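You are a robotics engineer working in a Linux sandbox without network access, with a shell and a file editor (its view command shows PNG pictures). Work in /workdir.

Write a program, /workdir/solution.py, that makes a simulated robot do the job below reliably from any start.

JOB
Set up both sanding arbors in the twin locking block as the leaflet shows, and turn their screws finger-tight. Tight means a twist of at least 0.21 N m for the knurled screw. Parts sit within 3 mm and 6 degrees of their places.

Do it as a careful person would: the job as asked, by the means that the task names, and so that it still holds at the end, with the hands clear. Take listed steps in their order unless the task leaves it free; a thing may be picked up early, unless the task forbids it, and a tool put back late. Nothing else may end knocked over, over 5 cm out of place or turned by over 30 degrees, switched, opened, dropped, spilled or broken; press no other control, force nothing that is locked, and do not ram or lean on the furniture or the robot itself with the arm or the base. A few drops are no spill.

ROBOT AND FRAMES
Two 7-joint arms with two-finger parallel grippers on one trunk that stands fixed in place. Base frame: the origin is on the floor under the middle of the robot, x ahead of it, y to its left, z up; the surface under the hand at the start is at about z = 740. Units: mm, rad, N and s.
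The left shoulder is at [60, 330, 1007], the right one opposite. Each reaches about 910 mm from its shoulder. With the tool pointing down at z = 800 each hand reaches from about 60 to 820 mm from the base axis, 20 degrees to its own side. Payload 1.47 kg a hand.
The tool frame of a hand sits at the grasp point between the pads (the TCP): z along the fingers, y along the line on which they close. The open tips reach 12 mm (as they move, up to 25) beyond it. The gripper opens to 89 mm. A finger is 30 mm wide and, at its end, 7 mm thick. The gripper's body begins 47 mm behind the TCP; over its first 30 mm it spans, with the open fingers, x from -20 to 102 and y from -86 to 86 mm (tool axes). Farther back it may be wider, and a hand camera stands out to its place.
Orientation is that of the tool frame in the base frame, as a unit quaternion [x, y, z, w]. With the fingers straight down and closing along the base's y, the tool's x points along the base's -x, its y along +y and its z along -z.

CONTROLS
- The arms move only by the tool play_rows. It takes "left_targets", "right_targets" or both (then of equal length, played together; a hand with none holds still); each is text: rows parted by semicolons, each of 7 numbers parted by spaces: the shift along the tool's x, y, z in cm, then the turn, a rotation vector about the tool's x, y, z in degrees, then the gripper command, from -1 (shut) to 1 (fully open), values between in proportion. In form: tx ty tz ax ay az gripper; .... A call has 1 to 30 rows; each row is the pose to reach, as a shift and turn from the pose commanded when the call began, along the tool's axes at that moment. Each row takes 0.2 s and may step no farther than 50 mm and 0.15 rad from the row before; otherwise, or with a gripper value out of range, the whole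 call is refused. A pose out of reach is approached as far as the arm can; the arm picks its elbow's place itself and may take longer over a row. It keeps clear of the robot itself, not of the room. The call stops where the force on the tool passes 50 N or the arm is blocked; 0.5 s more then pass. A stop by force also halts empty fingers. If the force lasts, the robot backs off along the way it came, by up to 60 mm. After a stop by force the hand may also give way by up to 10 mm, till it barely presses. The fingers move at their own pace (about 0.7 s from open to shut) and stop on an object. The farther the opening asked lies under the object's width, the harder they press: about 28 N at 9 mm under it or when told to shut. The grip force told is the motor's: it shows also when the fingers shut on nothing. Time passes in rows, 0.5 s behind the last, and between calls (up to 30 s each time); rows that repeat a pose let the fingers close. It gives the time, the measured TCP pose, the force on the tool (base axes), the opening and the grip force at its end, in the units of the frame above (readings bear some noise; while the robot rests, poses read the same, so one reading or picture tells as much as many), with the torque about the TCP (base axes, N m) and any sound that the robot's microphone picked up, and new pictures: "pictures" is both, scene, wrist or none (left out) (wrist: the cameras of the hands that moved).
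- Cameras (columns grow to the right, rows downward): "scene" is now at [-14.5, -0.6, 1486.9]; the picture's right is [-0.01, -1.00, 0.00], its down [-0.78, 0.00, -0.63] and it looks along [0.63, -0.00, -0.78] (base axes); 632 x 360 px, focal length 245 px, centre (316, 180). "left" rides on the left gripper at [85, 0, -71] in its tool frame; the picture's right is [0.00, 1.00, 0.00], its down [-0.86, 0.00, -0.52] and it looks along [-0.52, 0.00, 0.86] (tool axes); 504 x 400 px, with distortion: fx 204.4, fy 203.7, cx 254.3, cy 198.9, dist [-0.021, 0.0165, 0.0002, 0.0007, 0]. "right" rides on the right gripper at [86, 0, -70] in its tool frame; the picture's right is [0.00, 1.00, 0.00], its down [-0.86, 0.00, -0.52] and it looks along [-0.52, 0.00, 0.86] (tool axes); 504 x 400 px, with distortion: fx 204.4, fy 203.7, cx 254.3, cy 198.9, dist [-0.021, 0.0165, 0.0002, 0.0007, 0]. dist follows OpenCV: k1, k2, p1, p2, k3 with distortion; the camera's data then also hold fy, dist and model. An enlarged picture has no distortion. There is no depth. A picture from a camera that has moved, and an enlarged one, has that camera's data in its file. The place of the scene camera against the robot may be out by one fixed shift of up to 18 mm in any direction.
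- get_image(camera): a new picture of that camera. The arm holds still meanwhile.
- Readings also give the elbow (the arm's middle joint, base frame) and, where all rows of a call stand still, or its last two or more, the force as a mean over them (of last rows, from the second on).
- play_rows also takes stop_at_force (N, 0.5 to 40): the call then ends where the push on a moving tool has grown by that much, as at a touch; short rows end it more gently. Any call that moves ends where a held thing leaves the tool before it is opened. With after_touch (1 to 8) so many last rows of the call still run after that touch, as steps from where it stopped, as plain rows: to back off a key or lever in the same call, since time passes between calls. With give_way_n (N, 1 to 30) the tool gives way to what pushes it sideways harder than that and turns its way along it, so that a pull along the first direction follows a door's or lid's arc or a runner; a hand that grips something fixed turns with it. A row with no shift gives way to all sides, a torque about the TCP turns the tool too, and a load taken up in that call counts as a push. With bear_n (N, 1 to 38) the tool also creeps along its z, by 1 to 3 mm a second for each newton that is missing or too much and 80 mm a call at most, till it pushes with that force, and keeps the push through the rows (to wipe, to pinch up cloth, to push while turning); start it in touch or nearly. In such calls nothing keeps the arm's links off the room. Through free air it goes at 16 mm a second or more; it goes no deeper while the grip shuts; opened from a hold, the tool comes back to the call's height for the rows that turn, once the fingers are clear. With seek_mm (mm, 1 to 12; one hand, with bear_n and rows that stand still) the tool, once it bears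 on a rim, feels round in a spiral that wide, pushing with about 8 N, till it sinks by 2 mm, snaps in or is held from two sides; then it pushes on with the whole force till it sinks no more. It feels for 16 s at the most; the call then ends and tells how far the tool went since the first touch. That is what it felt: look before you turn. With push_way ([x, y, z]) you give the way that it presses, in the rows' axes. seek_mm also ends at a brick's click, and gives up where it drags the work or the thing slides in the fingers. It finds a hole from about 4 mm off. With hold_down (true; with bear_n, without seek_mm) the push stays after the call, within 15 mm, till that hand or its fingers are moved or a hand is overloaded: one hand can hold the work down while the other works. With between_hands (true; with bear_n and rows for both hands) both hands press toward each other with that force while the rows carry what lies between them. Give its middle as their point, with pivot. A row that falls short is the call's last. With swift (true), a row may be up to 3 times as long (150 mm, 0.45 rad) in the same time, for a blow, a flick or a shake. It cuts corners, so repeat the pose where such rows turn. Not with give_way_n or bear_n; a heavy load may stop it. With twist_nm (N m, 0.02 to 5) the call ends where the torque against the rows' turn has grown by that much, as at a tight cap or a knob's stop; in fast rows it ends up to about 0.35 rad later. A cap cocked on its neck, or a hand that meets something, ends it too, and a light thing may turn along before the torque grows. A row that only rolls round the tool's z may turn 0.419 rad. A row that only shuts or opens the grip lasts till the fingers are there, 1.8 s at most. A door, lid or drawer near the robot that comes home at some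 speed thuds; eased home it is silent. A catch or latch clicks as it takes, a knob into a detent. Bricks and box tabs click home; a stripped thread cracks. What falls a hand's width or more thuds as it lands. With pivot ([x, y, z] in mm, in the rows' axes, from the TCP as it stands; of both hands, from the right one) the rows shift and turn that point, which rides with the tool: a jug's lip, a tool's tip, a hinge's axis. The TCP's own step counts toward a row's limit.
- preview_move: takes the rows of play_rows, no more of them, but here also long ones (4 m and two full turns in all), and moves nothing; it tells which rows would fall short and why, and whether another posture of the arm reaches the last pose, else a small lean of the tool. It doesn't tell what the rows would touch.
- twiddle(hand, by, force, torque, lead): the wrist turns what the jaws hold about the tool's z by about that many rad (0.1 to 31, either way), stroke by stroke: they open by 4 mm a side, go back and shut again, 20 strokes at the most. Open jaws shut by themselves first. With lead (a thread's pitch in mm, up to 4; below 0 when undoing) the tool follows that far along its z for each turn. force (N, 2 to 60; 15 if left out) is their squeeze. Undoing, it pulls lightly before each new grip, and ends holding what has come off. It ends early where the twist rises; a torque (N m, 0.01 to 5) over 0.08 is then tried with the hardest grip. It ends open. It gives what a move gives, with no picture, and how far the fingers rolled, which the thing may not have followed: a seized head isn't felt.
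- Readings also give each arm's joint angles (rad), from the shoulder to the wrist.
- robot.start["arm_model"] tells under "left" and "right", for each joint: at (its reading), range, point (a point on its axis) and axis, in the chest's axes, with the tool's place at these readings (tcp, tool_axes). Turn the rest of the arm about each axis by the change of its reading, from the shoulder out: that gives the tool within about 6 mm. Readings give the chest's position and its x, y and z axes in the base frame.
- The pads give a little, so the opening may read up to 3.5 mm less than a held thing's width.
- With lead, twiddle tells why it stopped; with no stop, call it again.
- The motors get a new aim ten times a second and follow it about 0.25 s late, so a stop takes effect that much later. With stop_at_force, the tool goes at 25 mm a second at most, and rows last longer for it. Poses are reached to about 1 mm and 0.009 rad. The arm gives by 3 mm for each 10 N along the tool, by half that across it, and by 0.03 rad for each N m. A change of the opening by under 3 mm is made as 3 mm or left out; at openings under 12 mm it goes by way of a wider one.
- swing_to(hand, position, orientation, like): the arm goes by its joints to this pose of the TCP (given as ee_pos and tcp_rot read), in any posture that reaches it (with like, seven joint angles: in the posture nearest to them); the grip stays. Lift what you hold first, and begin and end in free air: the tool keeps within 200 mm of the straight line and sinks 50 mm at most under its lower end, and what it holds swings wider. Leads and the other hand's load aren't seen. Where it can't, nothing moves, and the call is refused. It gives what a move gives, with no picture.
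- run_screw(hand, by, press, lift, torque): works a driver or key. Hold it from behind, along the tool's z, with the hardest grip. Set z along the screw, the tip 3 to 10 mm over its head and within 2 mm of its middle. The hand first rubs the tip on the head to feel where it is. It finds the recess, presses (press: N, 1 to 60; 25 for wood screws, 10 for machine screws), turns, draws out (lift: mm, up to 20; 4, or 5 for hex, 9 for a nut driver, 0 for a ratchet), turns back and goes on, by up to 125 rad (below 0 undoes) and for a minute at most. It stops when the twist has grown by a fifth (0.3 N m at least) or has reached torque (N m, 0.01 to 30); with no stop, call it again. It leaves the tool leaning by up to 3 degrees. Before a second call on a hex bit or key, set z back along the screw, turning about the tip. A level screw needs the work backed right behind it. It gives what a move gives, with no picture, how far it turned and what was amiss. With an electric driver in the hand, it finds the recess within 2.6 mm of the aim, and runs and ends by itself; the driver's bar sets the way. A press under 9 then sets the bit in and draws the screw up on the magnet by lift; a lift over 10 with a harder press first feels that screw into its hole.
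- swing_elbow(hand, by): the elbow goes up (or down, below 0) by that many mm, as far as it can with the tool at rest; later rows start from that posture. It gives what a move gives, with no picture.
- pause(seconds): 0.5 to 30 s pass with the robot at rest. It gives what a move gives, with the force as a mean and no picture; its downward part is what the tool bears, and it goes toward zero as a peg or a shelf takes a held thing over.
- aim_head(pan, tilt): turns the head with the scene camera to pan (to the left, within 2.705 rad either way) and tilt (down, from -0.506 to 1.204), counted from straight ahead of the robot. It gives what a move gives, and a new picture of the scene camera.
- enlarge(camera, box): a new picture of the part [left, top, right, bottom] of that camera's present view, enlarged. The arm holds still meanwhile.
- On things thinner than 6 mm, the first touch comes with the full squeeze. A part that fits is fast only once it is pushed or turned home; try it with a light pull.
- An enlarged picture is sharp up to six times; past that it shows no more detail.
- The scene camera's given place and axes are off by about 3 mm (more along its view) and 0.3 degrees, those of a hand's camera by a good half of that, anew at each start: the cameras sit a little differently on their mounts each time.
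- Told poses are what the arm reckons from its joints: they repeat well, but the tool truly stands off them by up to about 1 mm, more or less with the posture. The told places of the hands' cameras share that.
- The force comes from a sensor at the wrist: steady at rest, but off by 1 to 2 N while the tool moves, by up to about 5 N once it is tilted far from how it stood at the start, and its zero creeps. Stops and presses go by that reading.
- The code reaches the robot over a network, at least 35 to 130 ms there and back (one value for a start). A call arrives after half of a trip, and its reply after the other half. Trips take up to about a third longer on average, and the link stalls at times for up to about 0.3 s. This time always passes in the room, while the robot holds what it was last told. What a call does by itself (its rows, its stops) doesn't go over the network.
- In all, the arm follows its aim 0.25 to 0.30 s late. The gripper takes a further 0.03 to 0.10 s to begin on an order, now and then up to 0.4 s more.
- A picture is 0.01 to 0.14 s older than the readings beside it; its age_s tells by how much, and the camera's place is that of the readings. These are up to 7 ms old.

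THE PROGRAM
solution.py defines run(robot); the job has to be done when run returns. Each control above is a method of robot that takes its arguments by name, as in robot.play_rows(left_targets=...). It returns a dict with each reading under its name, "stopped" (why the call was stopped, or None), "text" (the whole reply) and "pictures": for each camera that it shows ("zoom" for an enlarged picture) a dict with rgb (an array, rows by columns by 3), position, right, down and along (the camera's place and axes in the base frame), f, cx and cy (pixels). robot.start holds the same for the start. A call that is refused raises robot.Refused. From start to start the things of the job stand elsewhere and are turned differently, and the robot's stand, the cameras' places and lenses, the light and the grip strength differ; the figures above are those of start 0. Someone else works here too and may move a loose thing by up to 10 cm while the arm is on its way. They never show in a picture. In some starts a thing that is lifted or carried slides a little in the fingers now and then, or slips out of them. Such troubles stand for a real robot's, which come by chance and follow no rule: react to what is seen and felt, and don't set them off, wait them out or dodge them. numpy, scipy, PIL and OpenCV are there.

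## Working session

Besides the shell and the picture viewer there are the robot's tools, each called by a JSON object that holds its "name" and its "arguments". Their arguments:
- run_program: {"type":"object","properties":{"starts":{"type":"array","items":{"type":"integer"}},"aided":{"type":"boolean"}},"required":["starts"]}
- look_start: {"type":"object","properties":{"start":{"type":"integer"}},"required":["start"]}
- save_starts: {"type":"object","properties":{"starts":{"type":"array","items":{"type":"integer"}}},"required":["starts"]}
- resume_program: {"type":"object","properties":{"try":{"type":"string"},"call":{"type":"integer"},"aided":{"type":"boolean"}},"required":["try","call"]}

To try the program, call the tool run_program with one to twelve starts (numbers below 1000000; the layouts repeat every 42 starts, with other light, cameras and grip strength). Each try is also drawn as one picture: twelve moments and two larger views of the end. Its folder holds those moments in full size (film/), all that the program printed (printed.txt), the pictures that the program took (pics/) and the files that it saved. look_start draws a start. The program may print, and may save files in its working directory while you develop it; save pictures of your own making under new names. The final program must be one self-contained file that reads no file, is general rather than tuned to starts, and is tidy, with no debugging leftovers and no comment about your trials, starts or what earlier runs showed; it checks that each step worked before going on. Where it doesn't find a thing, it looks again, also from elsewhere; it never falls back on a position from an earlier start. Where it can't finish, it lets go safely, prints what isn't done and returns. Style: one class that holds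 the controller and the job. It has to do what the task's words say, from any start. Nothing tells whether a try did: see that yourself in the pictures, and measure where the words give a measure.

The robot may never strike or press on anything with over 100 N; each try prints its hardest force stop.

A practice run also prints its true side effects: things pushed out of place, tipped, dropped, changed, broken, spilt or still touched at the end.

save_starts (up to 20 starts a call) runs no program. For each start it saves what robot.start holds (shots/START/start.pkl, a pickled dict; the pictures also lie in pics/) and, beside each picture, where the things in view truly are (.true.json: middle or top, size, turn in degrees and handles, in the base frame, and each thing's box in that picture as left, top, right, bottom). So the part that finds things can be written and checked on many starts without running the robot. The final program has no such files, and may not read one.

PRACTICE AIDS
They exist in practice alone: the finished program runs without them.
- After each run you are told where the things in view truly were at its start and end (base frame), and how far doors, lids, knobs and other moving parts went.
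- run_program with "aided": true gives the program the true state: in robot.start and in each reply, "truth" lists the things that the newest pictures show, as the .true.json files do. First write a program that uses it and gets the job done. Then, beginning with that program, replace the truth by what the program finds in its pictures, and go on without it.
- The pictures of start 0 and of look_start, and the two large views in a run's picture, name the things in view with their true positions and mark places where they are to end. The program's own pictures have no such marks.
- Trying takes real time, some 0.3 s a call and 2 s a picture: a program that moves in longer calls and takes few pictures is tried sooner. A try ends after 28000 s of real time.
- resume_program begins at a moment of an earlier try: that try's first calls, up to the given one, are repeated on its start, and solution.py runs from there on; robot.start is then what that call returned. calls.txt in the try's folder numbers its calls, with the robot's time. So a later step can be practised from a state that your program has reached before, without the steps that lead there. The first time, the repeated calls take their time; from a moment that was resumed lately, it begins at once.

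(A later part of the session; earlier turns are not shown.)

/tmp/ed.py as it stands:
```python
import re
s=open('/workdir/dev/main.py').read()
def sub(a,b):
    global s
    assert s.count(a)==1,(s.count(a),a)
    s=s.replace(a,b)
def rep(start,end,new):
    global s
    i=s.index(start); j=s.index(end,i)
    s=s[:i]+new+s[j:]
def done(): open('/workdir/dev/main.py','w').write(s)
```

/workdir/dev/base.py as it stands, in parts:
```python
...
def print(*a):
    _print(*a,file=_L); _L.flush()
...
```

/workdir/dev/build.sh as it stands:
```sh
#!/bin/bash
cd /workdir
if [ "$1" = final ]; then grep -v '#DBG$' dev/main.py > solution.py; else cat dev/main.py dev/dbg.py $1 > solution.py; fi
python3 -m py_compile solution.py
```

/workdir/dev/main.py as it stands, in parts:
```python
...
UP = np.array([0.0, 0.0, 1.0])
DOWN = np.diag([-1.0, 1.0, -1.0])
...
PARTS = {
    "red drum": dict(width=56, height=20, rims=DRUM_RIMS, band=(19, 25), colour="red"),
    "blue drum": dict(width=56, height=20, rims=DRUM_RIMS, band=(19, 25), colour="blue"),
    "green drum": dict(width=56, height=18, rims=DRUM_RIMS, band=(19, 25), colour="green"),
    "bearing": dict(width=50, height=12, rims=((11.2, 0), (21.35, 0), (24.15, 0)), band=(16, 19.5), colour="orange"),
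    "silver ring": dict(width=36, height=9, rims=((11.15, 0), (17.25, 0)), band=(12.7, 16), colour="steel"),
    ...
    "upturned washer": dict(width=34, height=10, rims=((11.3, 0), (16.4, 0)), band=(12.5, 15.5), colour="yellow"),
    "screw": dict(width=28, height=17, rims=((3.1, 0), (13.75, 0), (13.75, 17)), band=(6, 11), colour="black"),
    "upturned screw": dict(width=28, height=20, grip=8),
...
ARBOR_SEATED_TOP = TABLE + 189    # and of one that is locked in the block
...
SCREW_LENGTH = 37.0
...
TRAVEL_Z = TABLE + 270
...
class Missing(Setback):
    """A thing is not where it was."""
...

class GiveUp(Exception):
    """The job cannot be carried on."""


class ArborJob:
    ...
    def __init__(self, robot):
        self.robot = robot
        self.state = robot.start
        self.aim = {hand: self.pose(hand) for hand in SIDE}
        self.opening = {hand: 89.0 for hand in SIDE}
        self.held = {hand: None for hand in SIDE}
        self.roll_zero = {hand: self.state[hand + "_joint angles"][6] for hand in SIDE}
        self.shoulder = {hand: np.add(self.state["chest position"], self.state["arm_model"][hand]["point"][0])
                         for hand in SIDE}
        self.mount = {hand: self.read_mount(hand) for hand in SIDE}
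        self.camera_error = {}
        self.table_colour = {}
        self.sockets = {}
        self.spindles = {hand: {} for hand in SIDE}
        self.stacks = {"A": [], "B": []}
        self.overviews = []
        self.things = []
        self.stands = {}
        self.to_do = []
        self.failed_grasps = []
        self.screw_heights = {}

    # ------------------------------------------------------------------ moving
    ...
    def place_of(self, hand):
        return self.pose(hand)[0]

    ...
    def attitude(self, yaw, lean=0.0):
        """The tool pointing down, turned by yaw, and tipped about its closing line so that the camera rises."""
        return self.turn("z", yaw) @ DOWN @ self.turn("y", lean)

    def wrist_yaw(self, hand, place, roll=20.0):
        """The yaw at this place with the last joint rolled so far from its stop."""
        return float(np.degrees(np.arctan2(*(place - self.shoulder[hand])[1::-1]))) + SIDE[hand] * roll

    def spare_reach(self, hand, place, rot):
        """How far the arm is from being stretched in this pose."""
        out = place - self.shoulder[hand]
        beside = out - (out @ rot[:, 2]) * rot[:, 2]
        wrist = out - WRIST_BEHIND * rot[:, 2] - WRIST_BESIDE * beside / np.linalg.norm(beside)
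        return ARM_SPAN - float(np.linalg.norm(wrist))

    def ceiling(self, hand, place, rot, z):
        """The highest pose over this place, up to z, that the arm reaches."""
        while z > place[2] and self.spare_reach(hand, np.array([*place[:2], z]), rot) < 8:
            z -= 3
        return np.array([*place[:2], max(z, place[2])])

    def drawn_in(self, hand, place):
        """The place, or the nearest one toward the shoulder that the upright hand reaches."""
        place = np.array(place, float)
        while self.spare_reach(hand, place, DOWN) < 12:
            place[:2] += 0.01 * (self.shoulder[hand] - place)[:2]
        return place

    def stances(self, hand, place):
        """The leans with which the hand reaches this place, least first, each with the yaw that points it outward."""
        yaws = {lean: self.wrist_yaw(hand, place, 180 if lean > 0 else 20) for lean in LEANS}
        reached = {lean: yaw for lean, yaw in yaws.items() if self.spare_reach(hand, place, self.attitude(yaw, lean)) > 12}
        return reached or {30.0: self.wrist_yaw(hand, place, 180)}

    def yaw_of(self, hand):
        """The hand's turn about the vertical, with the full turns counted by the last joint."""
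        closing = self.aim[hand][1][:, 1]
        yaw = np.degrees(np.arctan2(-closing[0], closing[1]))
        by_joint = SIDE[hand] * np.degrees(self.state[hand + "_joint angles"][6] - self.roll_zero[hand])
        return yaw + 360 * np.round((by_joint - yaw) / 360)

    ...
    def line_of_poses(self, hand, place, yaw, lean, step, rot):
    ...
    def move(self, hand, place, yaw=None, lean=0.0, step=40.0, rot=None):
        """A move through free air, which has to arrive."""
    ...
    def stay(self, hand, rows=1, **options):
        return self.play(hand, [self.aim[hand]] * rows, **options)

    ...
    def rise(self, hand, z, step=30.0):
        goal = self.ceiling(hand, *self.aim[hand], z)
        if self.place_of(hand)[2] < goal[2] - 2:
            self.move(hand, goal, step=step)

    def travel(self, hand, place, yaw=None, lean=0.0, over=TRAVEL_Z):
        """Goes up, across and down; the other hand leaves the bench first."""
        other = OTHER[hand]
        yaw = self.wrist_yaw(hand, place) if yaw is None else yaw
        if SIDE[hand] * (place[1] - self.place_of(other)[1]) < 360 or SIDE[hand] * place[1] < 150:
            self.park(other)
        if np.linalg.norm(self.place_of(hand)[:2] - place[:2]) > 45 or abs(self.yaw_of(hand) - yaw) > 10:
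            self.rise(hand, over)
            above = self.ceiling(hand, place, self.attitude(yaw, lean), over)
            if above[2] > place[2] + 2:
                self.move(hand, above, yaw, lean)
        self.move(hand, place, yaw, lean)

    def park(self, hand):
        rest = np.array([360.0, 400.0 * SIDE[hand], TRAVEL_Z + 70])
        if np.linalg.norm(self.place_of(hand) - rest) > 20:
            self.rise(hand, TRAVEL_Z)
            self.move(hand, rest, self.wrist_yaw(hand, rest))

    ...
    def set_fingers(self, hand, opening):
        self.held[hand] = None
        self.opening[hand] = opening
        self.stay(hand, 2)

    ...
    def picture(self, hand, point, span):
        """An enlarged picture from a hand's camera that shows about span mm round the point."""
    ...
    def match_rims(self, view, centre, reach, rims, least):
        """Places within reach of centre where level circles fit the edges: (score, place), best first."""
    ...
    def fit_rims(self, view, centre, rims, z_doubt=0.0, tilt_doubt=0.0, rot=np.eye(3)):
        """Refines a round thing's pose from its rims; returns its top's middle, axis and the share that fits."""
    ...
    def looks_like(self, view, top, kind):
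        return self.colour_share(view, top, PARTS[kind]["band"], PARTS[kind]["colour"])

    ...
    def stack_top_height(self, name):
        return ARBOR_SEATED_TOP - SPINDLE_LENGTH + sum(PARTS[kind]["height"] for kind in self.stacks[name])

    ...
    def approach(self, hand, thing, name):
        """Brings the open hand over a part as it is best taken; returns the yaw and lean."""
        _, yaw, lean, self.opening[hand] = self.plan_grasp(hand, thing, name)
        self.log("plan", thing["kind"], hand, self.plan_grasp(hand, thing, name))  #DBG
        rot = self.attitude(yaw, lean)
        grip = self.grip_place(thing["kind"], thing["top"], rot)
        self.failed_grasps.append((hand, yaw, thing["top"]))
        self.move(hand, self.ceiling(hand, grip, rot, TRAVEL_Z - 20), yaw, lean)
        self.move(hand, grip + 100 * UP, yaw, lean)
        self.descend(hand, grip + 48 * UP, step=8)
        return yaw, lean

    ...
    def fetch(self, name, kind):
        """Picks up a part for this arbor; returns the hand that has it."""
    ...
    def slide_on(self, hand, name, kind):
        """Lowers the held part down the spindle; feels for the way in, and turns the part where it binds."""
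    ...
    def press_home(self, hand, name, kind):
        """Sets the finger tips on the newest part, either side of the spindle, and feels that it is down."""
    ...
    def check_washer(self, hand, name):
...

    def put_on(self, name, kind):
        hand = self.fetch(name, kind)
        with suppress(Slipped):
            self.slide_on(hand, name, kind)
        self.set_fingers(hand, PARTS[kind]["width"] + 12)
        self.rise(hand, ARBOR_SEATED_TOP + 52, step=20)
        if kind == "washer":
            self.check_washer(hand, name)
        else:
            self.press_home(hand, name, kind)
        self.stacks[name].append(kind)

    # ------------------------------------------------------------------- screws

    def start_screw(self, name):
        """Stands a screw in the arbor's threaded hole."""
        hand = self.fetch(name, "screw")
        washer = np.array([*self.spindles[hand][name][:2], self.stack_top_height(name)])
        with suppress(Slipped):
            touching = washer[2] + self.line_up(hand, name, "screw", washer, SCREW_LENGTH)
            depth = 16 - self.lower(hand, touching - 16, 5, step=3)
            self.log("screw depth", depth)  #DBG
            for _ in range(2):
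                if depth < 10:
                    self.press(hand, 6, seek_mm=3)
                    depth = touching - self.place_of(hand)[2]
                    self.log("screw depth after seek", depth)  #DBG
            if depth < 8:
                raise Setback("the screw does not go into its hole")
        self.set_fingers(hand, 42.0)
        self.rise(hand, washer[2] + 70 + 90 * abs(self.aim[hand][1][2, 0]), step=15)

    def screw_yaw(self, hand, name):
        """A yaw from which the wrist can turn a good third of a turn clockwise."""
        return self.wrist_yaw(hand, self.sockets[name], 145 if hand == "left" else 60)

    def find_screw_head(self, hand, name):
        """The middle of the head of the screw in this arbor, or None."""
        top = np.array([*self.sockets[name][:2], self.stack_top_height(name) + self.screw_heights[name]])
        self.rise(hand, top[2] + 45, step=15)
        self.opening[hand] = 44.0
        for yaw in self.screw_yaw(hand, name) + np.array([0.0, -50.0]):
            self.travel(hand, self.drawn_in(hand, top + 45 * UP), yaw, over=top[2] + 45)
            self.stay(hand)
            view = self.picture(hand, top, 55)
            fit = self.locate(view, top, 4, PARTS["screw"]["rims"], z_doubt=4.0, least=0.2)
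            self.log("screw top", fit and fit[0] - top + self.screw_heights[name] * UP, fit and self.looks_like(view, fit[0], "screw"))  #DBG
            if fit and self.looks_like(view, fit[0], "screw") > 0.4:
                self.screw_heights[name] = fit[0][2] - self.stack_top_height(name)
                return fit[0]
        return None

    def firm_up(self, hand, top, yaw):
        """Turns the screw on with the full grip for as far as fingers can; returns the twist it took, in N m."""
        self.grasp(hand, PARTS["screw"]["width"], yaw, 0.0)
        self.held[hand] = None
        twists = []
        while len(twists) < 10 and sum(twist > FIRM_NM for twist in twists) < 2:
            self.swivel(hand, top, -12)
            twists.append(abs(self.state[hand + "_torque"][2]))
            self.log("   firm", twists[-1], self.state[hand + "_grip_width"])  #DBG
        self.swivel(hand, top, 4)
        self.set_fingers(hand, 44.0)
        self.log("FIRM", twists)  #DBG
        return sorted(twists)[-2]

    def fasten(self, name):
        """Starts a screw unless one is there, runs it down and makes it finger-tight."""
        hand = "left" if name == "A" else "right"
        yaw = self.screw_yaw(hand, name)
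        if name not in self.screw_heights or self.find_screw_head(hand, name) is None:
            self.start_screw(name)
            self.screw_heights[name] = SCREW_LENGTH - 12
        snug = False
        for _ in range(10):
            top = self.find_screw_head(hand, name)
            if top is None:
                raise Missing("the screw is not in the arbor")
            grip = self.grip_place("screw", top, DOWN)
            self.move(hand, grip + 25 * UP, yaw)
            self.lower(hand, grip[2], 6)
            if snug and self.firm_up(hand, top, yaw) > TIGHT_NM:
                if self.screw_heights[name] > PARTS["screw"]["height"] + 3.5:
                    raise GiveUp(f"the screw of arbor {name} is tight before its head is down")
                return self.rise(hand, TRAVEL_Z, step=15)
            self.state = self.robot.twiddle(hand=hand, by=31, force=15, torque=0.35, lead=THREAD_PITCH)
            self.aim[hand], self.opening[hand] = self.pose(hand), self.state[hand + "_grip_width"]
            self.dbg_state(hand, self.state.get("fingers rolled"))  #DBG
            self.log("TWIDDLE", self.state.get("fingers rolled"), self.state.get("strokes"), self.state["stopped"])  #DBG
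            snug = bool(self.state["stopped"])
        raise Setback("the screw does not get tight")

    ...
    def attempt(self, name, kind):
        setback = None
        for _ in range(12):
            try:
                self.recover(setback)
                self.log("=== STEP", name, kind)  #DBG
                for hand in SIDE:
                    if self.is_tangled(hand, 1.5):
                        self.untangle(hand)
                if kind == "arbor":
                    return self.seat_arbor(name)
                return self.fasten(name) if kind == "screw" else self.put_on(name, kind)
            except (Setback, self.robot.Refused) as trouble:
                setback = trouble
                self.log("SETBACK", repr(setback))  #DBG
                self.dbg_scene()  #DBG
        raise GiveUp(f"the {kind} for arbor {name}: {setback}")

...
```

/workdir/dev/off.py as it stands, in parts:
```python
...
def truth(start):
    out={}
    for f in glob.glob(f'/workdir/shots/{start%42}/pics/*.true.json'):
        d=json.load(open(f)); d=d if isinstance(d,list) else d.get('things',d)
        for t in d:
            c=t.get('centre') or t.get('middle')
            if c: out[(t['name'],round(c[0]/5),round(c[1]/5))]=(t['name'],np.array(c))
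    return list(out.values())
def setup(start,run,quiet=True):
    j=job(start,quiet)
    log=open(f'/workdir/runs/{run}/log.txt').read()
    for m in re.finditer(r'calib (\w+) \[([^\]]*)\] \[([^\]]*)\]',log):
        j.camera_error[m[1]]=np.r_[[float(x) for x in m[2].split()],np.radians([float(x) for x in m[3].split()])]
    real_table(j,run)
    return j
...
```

```bash
cd /workdir; sed -n 427,476p runs/022_start18/log.txt | cut -c1-230
```

```text
[452] === STEP B silver ring
[454]   . r [647.4, 0.5, 995.4] yaw 10 F [-0.3, 0.0, 0.3] Tz -0.01 w 27.2 0.1 j [0.4, 0.9, 0.2, 0.7, -0.1, 1.6, -2.8]   
[458]   . r [357.2, -399.0, 1079.1] yaw -33 F [-0.4, -0.1, 0.2] Tz -0.01 w 27.2 0.1 j [-0.0, -0.6, -0.2, 2.3, -0.1, 1.5, -2.7]   
[459]   . r [361.1, -399.9, 1080.4] yaw -33 F [-0.4, 0.0, 0.0] Tz -0.01 w 27.2 0.0 j [-0.0, -0.6, -0.2, 2.2, -0.1, 1.5, -2.7]   
[463]   . l [647.2, -134.2, 1010.8] yaw 142 F [0.2, 0.3, 0.0] Tz -0.01 w 66.4 0.1 j [0.4, 0.7, 0.5, 1.1, -0.4, 1.0, 0.2]   
[465]   . l [648.1, -133.8, 983.1] yaw 142 F [0.4, 0.5, 0.3] Tz -0.03 w 66.4 0.3 j [0.4, 0.7, 0.4, 1.1, -0.4, 0.9, 0.2]   
[467]   . l [647.9, -133.5, 981.6] yaw 142 F [0.4, 0.5, 0.3] Tz -0.03 w 66.4 0.2 j [0.4, 0.7, 0.4, 1.2, -0.4, 0.9, 0.2]   
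[467]   . pic 48 left
[467] locate [ 648.36 -133.23  929.  ] -> (array([ 647.95, -132.41,  929.  ]), array([-0.,  0.,  1.]), 0.9718914929156502) [0.84]
[467] spindle left B [ 647.95 -132.41  929.  ]
[467]   . l [647.8, -134.0, 1009.0] yaw 142 F [0.7, 0.7, -0.5] Tz -0.05 w 66.4 0.1 j [0.4, 0.7, 0.4, 1.1, -0.4, 1.0, 0.2]   
[473]   . l [558.2, 3.8, 1009.9] yaw -13 F [0.0, 0.1, -0.1] Tz 0.01 w 88.8 0.1 j [-0.1, 0.6, 1.0, 1.3, -0.5, 1.5, -2.5]   
[473]   . pic 49 left
[473] stock [('silver ring', [559.0, 5.0], 0.99), ('washer', [553.0, -67.0], 0.99), ('washer', [606.0, 106.0], 0.98)]
[473] plan silver ring left (-0.03571428571428571, -15.610640751468466, -24.0, 50)
[477]   . l [556.0, 5.9, 990.5] yaw -16 F [0.4, 0.0, 0.1] Tz 0.0 w 50.0 0.1 j [-0.4, 0.3, 1.2, 1.9, -0.6, 0.8, -2.4]   
[479]   . l [556.0, 5.4, 869.4] yaw -16 F [0.2, 0.2, 0.2] Tz 0.0 w 50.0 0.0 j [-0.2, 0.5, 0.9, 2.0, -1.0, 0.6, -2.1]   
[482]   . l [556.2, 6.0, 817.3] yaw -16 F [0.4, 0.1, 0.3] Tz 0.0 w 50.0 0.1 j [-0.2, 0.6, 0.8, 2.0, -1.2, 0.5, -2.0] {'stop_at_force': 7}  
[482]   . pic 50 left
[482] locate [558.6   4.8 749. ] -> (array([556.86,   5.03, 749.  ]), array([-0.,  0.,  1.]), 0.6890251065293947) [0.94, 0.39]
[483]   . l [554.1, 5.7, 815.2] yaw -16 F [0.3, 0.1, 0.4] Tz 0.0 w 50.0 0.2 j [-0.2, 0.6, 0.8, 2.0, -1.2, 0.5, -2.0]   
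[486]   . l [554.4, 5.6, 770.0] yaw -16 F [0.4, 0.3, 0.3] Tz -0.01 w 50.0 0.0 j [-0.1, 0.7, 0.7, 2.0, -1.3, 0.5, -1.9] {'stop_at_force': 7}  
[487]   . l [554.4, 6.0, 769.8] yaw -16 F [0.4, 0.4, 0.3] Tz -0.01 w 36.0 28.1 j [-0.1, 0.7, 0.7, 2.0, -1.3, 0.5, -1.9]   
[487] grasp 36 36.0 28.1
[488]   . l [554.4, 5.9, 769.8] yaw -16 F [0.3, 0.3, 0.4] Tz 0.0 w 36.0 28.0 j [-0.1, 0.7, 0.7, 2.0, -1.3, 0.5, -1.9]   
[488]   . pic 51 left
[488] locate [556.66   5.15 749.32] -> (array([556.38,   5.6 , 749.67]), array([-0.01,  0.  ,  1.  ]), 0.8854453085611264) [0.83, 0.71, 0.51]
[488] held silver ring expected [ 5.99 -0.   20.09] seen [ 6.2   0.36 19.61] tilt -0.38 0.89
[492]   . l [553.9, 5.9, 994.9] yaw -16 F [0.4, 0.2, -0.3] Tz 0.0 w 36.0 28.1 j [-0.5, 0.3, 1.2, 1.9, -0.6, 0.8, -2.4]   
[494]   . l [647.9, -133.9, 995.1] yaw -18 F [0.2, 0.1, -0.4] Tz 0.0 w 36.0 28.0 j [0.3, 0.9, 0.8, 1.0, -0.9, 1.2, -2.4]   
[495]   . l [647.3, -133.1, 981.5] yaw -18 F [0.5, 0.3, 0.1] Tz 0.0 w 36.0 27.8 j [0.3, 0.9, 0.8, 1.1, -0.9, 1.1, -2.4]   
[496]   . l [647.6, -132.8, 981.1] yaw -18 F [0.6, 0.1, -0.2] Tz -0.01 w 36.0 27.7 j [0.3, 0.9, 0.8, 1.1, -0.9, 1.1, -2.4]   
[496]   . pic 52 left
[496] locate [ 649.53 -133.2   961.05] -> (array([ 649.49, -133.18,  961.03]), array([-0.01,  0.  ,  1.  ]), 0.89664510730654) [0.83, 0.72, 0.54]
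[496] held silver ring expected [ 6.2   0.36 19.61] seen [ 6.26  0.37 19.6 ] tilt -0.69 0.9
[496] moved in hand [ 0.06  0.01 -0.01] -0.31
[497]   . l [645.8, -131.3, 965.7] yaw -18 F [0.3, 0.5, -0.5] Tz -0.01 w 36.0 28.0 j [0.2, 0.9, 0.8, 1.1, -0.9, 1.1, -2.4]   
[499]   . l [645.2, -132.0, 928.6] yaw -18 F [-0.5, 1.0, 3.0] Tz 0.0 w 36.0 27.7 j [0.2, 0.9, 0.8, 1.2, -0.9, 1.0, -2.3] {'stop_at_force': 7}  
[499] left 0.31
[501]   . l [645.1, -131.9, 926.8] yaw -18 F [0.3, 0.3, 0.1] Tz -0.01 w 47.6 0.1 j [0.2, 0.9, 0.8, 1.2, -0.9, 1.0, -2.3]   
[502]   . l [645.6, -132.6, 980.8] yaw -18 F [0.4, 0.1, 0.0] Tz 0.0 w 47.6 0.1 j [0.3, 0.9, 0.8, 1.1, -0.9, 1.1, -2.4]   
[503]   . l [645.1, -131.9, 1009.8] yaw -18 F [0.3, 0.0, 0.2] Tz 0.01 w 26.8 0.1 j [0.3, 0.9, 0.8, 1.0, -0.9, 1.2, -2.4]   
[505]   . l [644.2, -130.7, 1008.8] yaw 0 F [0.2, -0.2, 0.0] Tz 0.02 w 26.8 0.0 j [0.6, 1.1, 0.7, 0.4, -0.8, 1.5, -2.3]   
[505]   . newkey left hand out of reach, approached as far as the arm can row 5 (row 5: the arm is stretched; short by 1.0 mm and 0.087 rad)
[506]   . l [643.0, -129.5, 1008.7] yaw 1 F [0.2, 0.2, -0.1] Tz -0.01 w 26.8 0.0 j [0.6, 1.1, 0.6, 0.4, -0.8, 1.5, -2.3]   
[507]   . l [641.3, -127.4, 1007.6] yaw 4 F [0.2, 0.1, -0.2] Tz 0.01 w 26.8 0.0 j [0.6, 1.1, 0.6, 0.4, -0.8, 1.5, -2.3]   
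[507] SETBACK Setback('the left hand did not get where it was sent')
[507] === STEP B silver ring
[511]   . l [518.9, 199.6, 1100.3] yaw 4 F [0.3, 0.3, -0.1] Tz 0.01 w 88.4 0.2 j [-0.5, 0.0, 0.8, 1.7, -0.0, 1.5, -2.8]   
[511]   . pic 54 left
```

```bash
cd /workdir; cp dev/main.py dev/main_v4.py; cat > /tmp/e.py <<'E'
exec(open('/tmp/ed.py').read())
sub("(13.75, 17)), band","(13.75, 12)), band")
sub("        self.screw_heights = {}\n","        self.placed_by = None\n")
sub('''            above = self.ceiling(hand, place, self.attitude(yaw, lean), over)
            if above[2] > place[2] + 2:
                self.move(hand, above, yaw, lean)
        self.move(hand, place, yaw, lean)
''','''            self.cross(hand, self.ceiling(hand, place, self.attitude(yaw, lean), over), yaw, lean)
        if np.linalg.norm(self.aim[hand][0] - place) > 2 or not crossing:
            self.move(hand, place, yaw, lean)

    def cross(self, hand, place, yaw, lean):
        """A move above the things on the bench; a turn that would overstretch the arm is made nearer the shoulder."""
        poses = self.line_of_poses(hand, place, yaw, lean, 40.0, None)
        if min(self.spare_reach(hand, *pose) for pose in poses) < 2:
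            corner = self.drawn_in(hand, self.aim[hand][0], [rot for _, rot in poses])
            self.log("DETOUR", corner)  #DBG
            self.move(hand, corner)
            self.move(hand, corner, yaw, lean)
        self.move(hand, place, yaw, lean)
''')
sub('''        if np.linalg.norm(self.place_of(hand)[:2] - place[:2]) > 45 or abs(self.yaw_of(hand) - yaw) > 10:
            self.rise(hand, over)''','''        crossing = np.linalg.norm(self.place_of(hand)[:2] - place[:2]) > 45 or abs(self.yaw_of(hand) - yaw) > 10
        if crossing:
            self.rise(hand, over)''')
rep('    def drawn_in','    def stances','''    def drawn_in(self, hand, place, rots=(DOWN,)):
        """The place, or the nearest one toward the shoulder that the hand reaches however it is turned in rots."""
        place = np.array(place, float)
        while min(self.spare_reach(hand, place, rot) for rot in rots) < 12:
            place[:2] += 0.01 * (self.shoulder[hand] - place)[:2]
        return place

''')
sub('''            self.move(hand, rest, self.wrist_yaw(hand, rest))''','''            self.cross(hand, rest, self.wrist_yaw(hand, rest), 0.0)''')
sub('''        self.move(hand, self.ceiling(hand, grip, rot, TRAVEL_Z - 20), yaw, lean)''','''        self.cross(hand, self.ceiling(hand, grip, rot, TRAVEL_Z - 20), yaw, lean)''')
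rep('    def put_on','    # ------------------------------------------------------------------- screws','''    def put_on(self, name, kind):
        """Puts a part on an arbor and checks that it is there; a check that was cut short is only made again."""
        if not self.placed_by:
            hand = self.fetch(name, kind)
            with suppress(Slipped):
                self.slide_on(hand, name, kind)
            self.set_fingers(hand, PARTS[kind]["width"] + 12)
            self.placed_by = hand
        self.rise(self.placed_by, ARBOR_SEATED_TOP + 52, step=20)
        if kind == "washer":
            self.check_washer(self.placed_by, name)
        else:
            self.press_home(self.placed_by, name, kind)
        self.stacks[name].append(kind)

''')
rep('    def find_screw_head','    def firm_up','''    def find_screw_head(self, hand, name):
        """The middle of the head of the screw in this arbor, or None."""
        washer, rims = np.array([*self.sockets[name][:2], self.stack_top_height(name)]), PARTS["screw"]["rims"]
        above = self.drawn_in(hand, washer + 68 * UP)
        self.rise(hand, above[2], step=15)
        self.opening[hand] = 44.0
        for yaw in self.screw_yaw(hand, name) + np.array([0.0, -50.0]):
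            self.travel(hand, above, yaw, over=above[2])
            self.stay(hand)
            view = self.picture(hand, washer + 21 * UP, 60)
            matches = [match for height in np.arange(15, 31, 1.5)
                       for match in self.match_rims(view, washer + height * UP, 4, rims, 0.35)]
            if matches:
                top = self.fit_rims(view, max(matches, key=lambda match: match[0])[1], rims, z_doubt=2.0)[0]
                self.log("screw top", top - washer, max(m[0] for m in matches), self.looks_like(view, top, "screw"))  #DBG
                if self.looks_like(view, top, "screw") > 0.5:
                    return top
        return None

''')
sub('''        if name not in self.screw_heights or self.find_screw_head(hand, name) is None:
            self.start_screw(name)
            self.screw_heights[name] = SCREW_LENGTH - 12
''','''        if not self.placed_by:
            self.start_screw(name)
''')
sub('''        self.set_fingers(hand, 42.0)
''','''        self.set_fingers(hand, 42.0)
        self.placed_by = hand
''')
sub('''if self.screw_heights[name] > PARTS["screw"]["height"] + 3.5:''','''if top[2] > self.stack_top_height(name) + PARTS["screw"]["height"] + 3.5:''')
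done()
E
python3 /tmp/e.py; grep -n "Missing(" dev/main.py
```

```text
77:class Missing(Setback):
242:            raise Missing("the hand met something on the way down")
318:            raise Missing("the fingers did not close on it")
856:                raise Missing("the arbor is not where it was")
906:            raise Missing("the arbor does not stand in its socket")
961:            raise Missing("the arbor is not where it was")
1053:                raise Missing("the screw is no longer there")
1060:                raise Missing(f"the {kind} is no longer there")
1234:            raise Missing(f"the {kind} is not on the spindle")
1245:            raise Missing("the washer is not on the spindle")
1330:                raise Missing("the screw is not in the arbor")
```

```bash
cd /workdir; cat > /tmp/e.py <<'E'
exec(open('/tmp/ed.py').read())
sub('''        crossing = np.linalg.norm(self.place_of(hand)[:2] - place[:2]) > 45 or abs(self.yaw_of(hand) - yaw) > 10
        if crossing:
            self.rise(hand, over)''','''        if np.linalg.norm(self.place_of(hand)[:2] - place[:2]) > 45 or abs(self.yaw_of(hand) - yaw) > 10:
            self.rise(hand, over)''')
sub('''        if np.linalg.norm(self.aim[hand][0] - place) > 2 or not crossing:
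            self.move(hand, place, yaw, lean)
''','''        self.move(hand, place, yaw, lean)
''')
sub('''class GiveUp(Exception):''','''class Astray(Missing):
    """A part is not on the arbor where it was let go."""


class GiveUp(Exception):''')
sub('raise Missing(f"the {kind} is not on the spindle")','raise Astray(f"the {kind} is not on the spindle")')
sub('raise Missing("the washer is not on the spindle")','raise Astray("the washer is not on the spindle")')
sub('raise Missing("the screw is not in the arbor")','raise Astray("the screw is not in the arbor")')
sub('''        setback = None
        for _ in range(12):''','''        setback = self.placed_by = None
        for _ in range(12):''')
sub('''                setback = trouble
''','''                setback = trouble
                if isinstance(trouble, Astray):
                    self.placed_by = None
''')
done()
E
python3 /tmp/e.py; cat > /tmp/t3.py <<'E'
import sys; sys.path.insert(0,'/workdir/dev')
from off import *
import main
for run in sorted(os.listdir('/workdir/runs')):
    if run[:3] not in('022','017'): continue
    st=int(run.split('start')[1]); j=setup(st,run); j.camera_error={}
    out=[]
    for d in (17,12):
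        main.PARTS['screw']['rims']=((3.1,0),(13.75,0),(13.75,d))
        r=[]
        for nm,c in truth(st):
            if 'screw' not in nm: continue
            best=0
            for n in (1,2):
                v=view(j,run,n)
                m=j.match_rims(v,[*c[:2],783],61,main.PARTS['screw']['rims'],0.1)
                m=[x for x in m if np.linalg.norm(x[1][:2]-c[:2])<8]
                if m: best=max(best,m[0][0])
            r.append(round(best,2))
        out.append(r)
    print(run,out)
E
python3 /tmp/t3.py
```

```text
017_start0 [[0.64, 0.74], [0.71, 0.79]]
017_start1 [[0.66, 0.73], [0.7, 0.76]]
017_start10 [[0.69, 0.72], [0.75, 0.74]]
017_start11 [[0.57, 0.62], [0.63, 0.64]]
017_start2 [[0.72, 0.72, 0], [0.78, 0.76, 0]]
017_start3 [[0.57, 0.72, 0.15], [0.63, 0.76, 0.13]]
017_start5 [[0.67, 0.72, 0], [0.7, 0.71, 0.21]]
017_start6 [[0.66, 0.71, 0.16], [0.69, 0.77, 0]]
017_start7 [[0.66, 0.61, 0.12], [0.7, 0.63, 0.14]]
017_start8 [[0.62, 0.73, 0.17], [0.69, 0.78, 0.17]]
022_start11 [[0.64, 0.63], [0.69, 0.65]]
022_start13 [[0.67, 0.73, 0.14], [0.74, 0.74, 0.15]]
022_start14 [[0.65, 0.72], [0.74, 0.76]]
022_start16 [[0.75, 0.72, 0], [0.74, 0.74, 0]]
022_start18 [[0.58, 0.65], [0.65, 0.68]]
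022_start19 [[0.68, 0.66], [0.71, 0.69]]
022_start2 [[0.7, 0.72, 0.11], [0.75, 0.77, 0]]
022_start7 [[0.66, 0.61, 0.12], [0.7, 0.63, 0.14]]
```

```bash
cd /workdir; dev/build.sh
```

```text
(no output)
```

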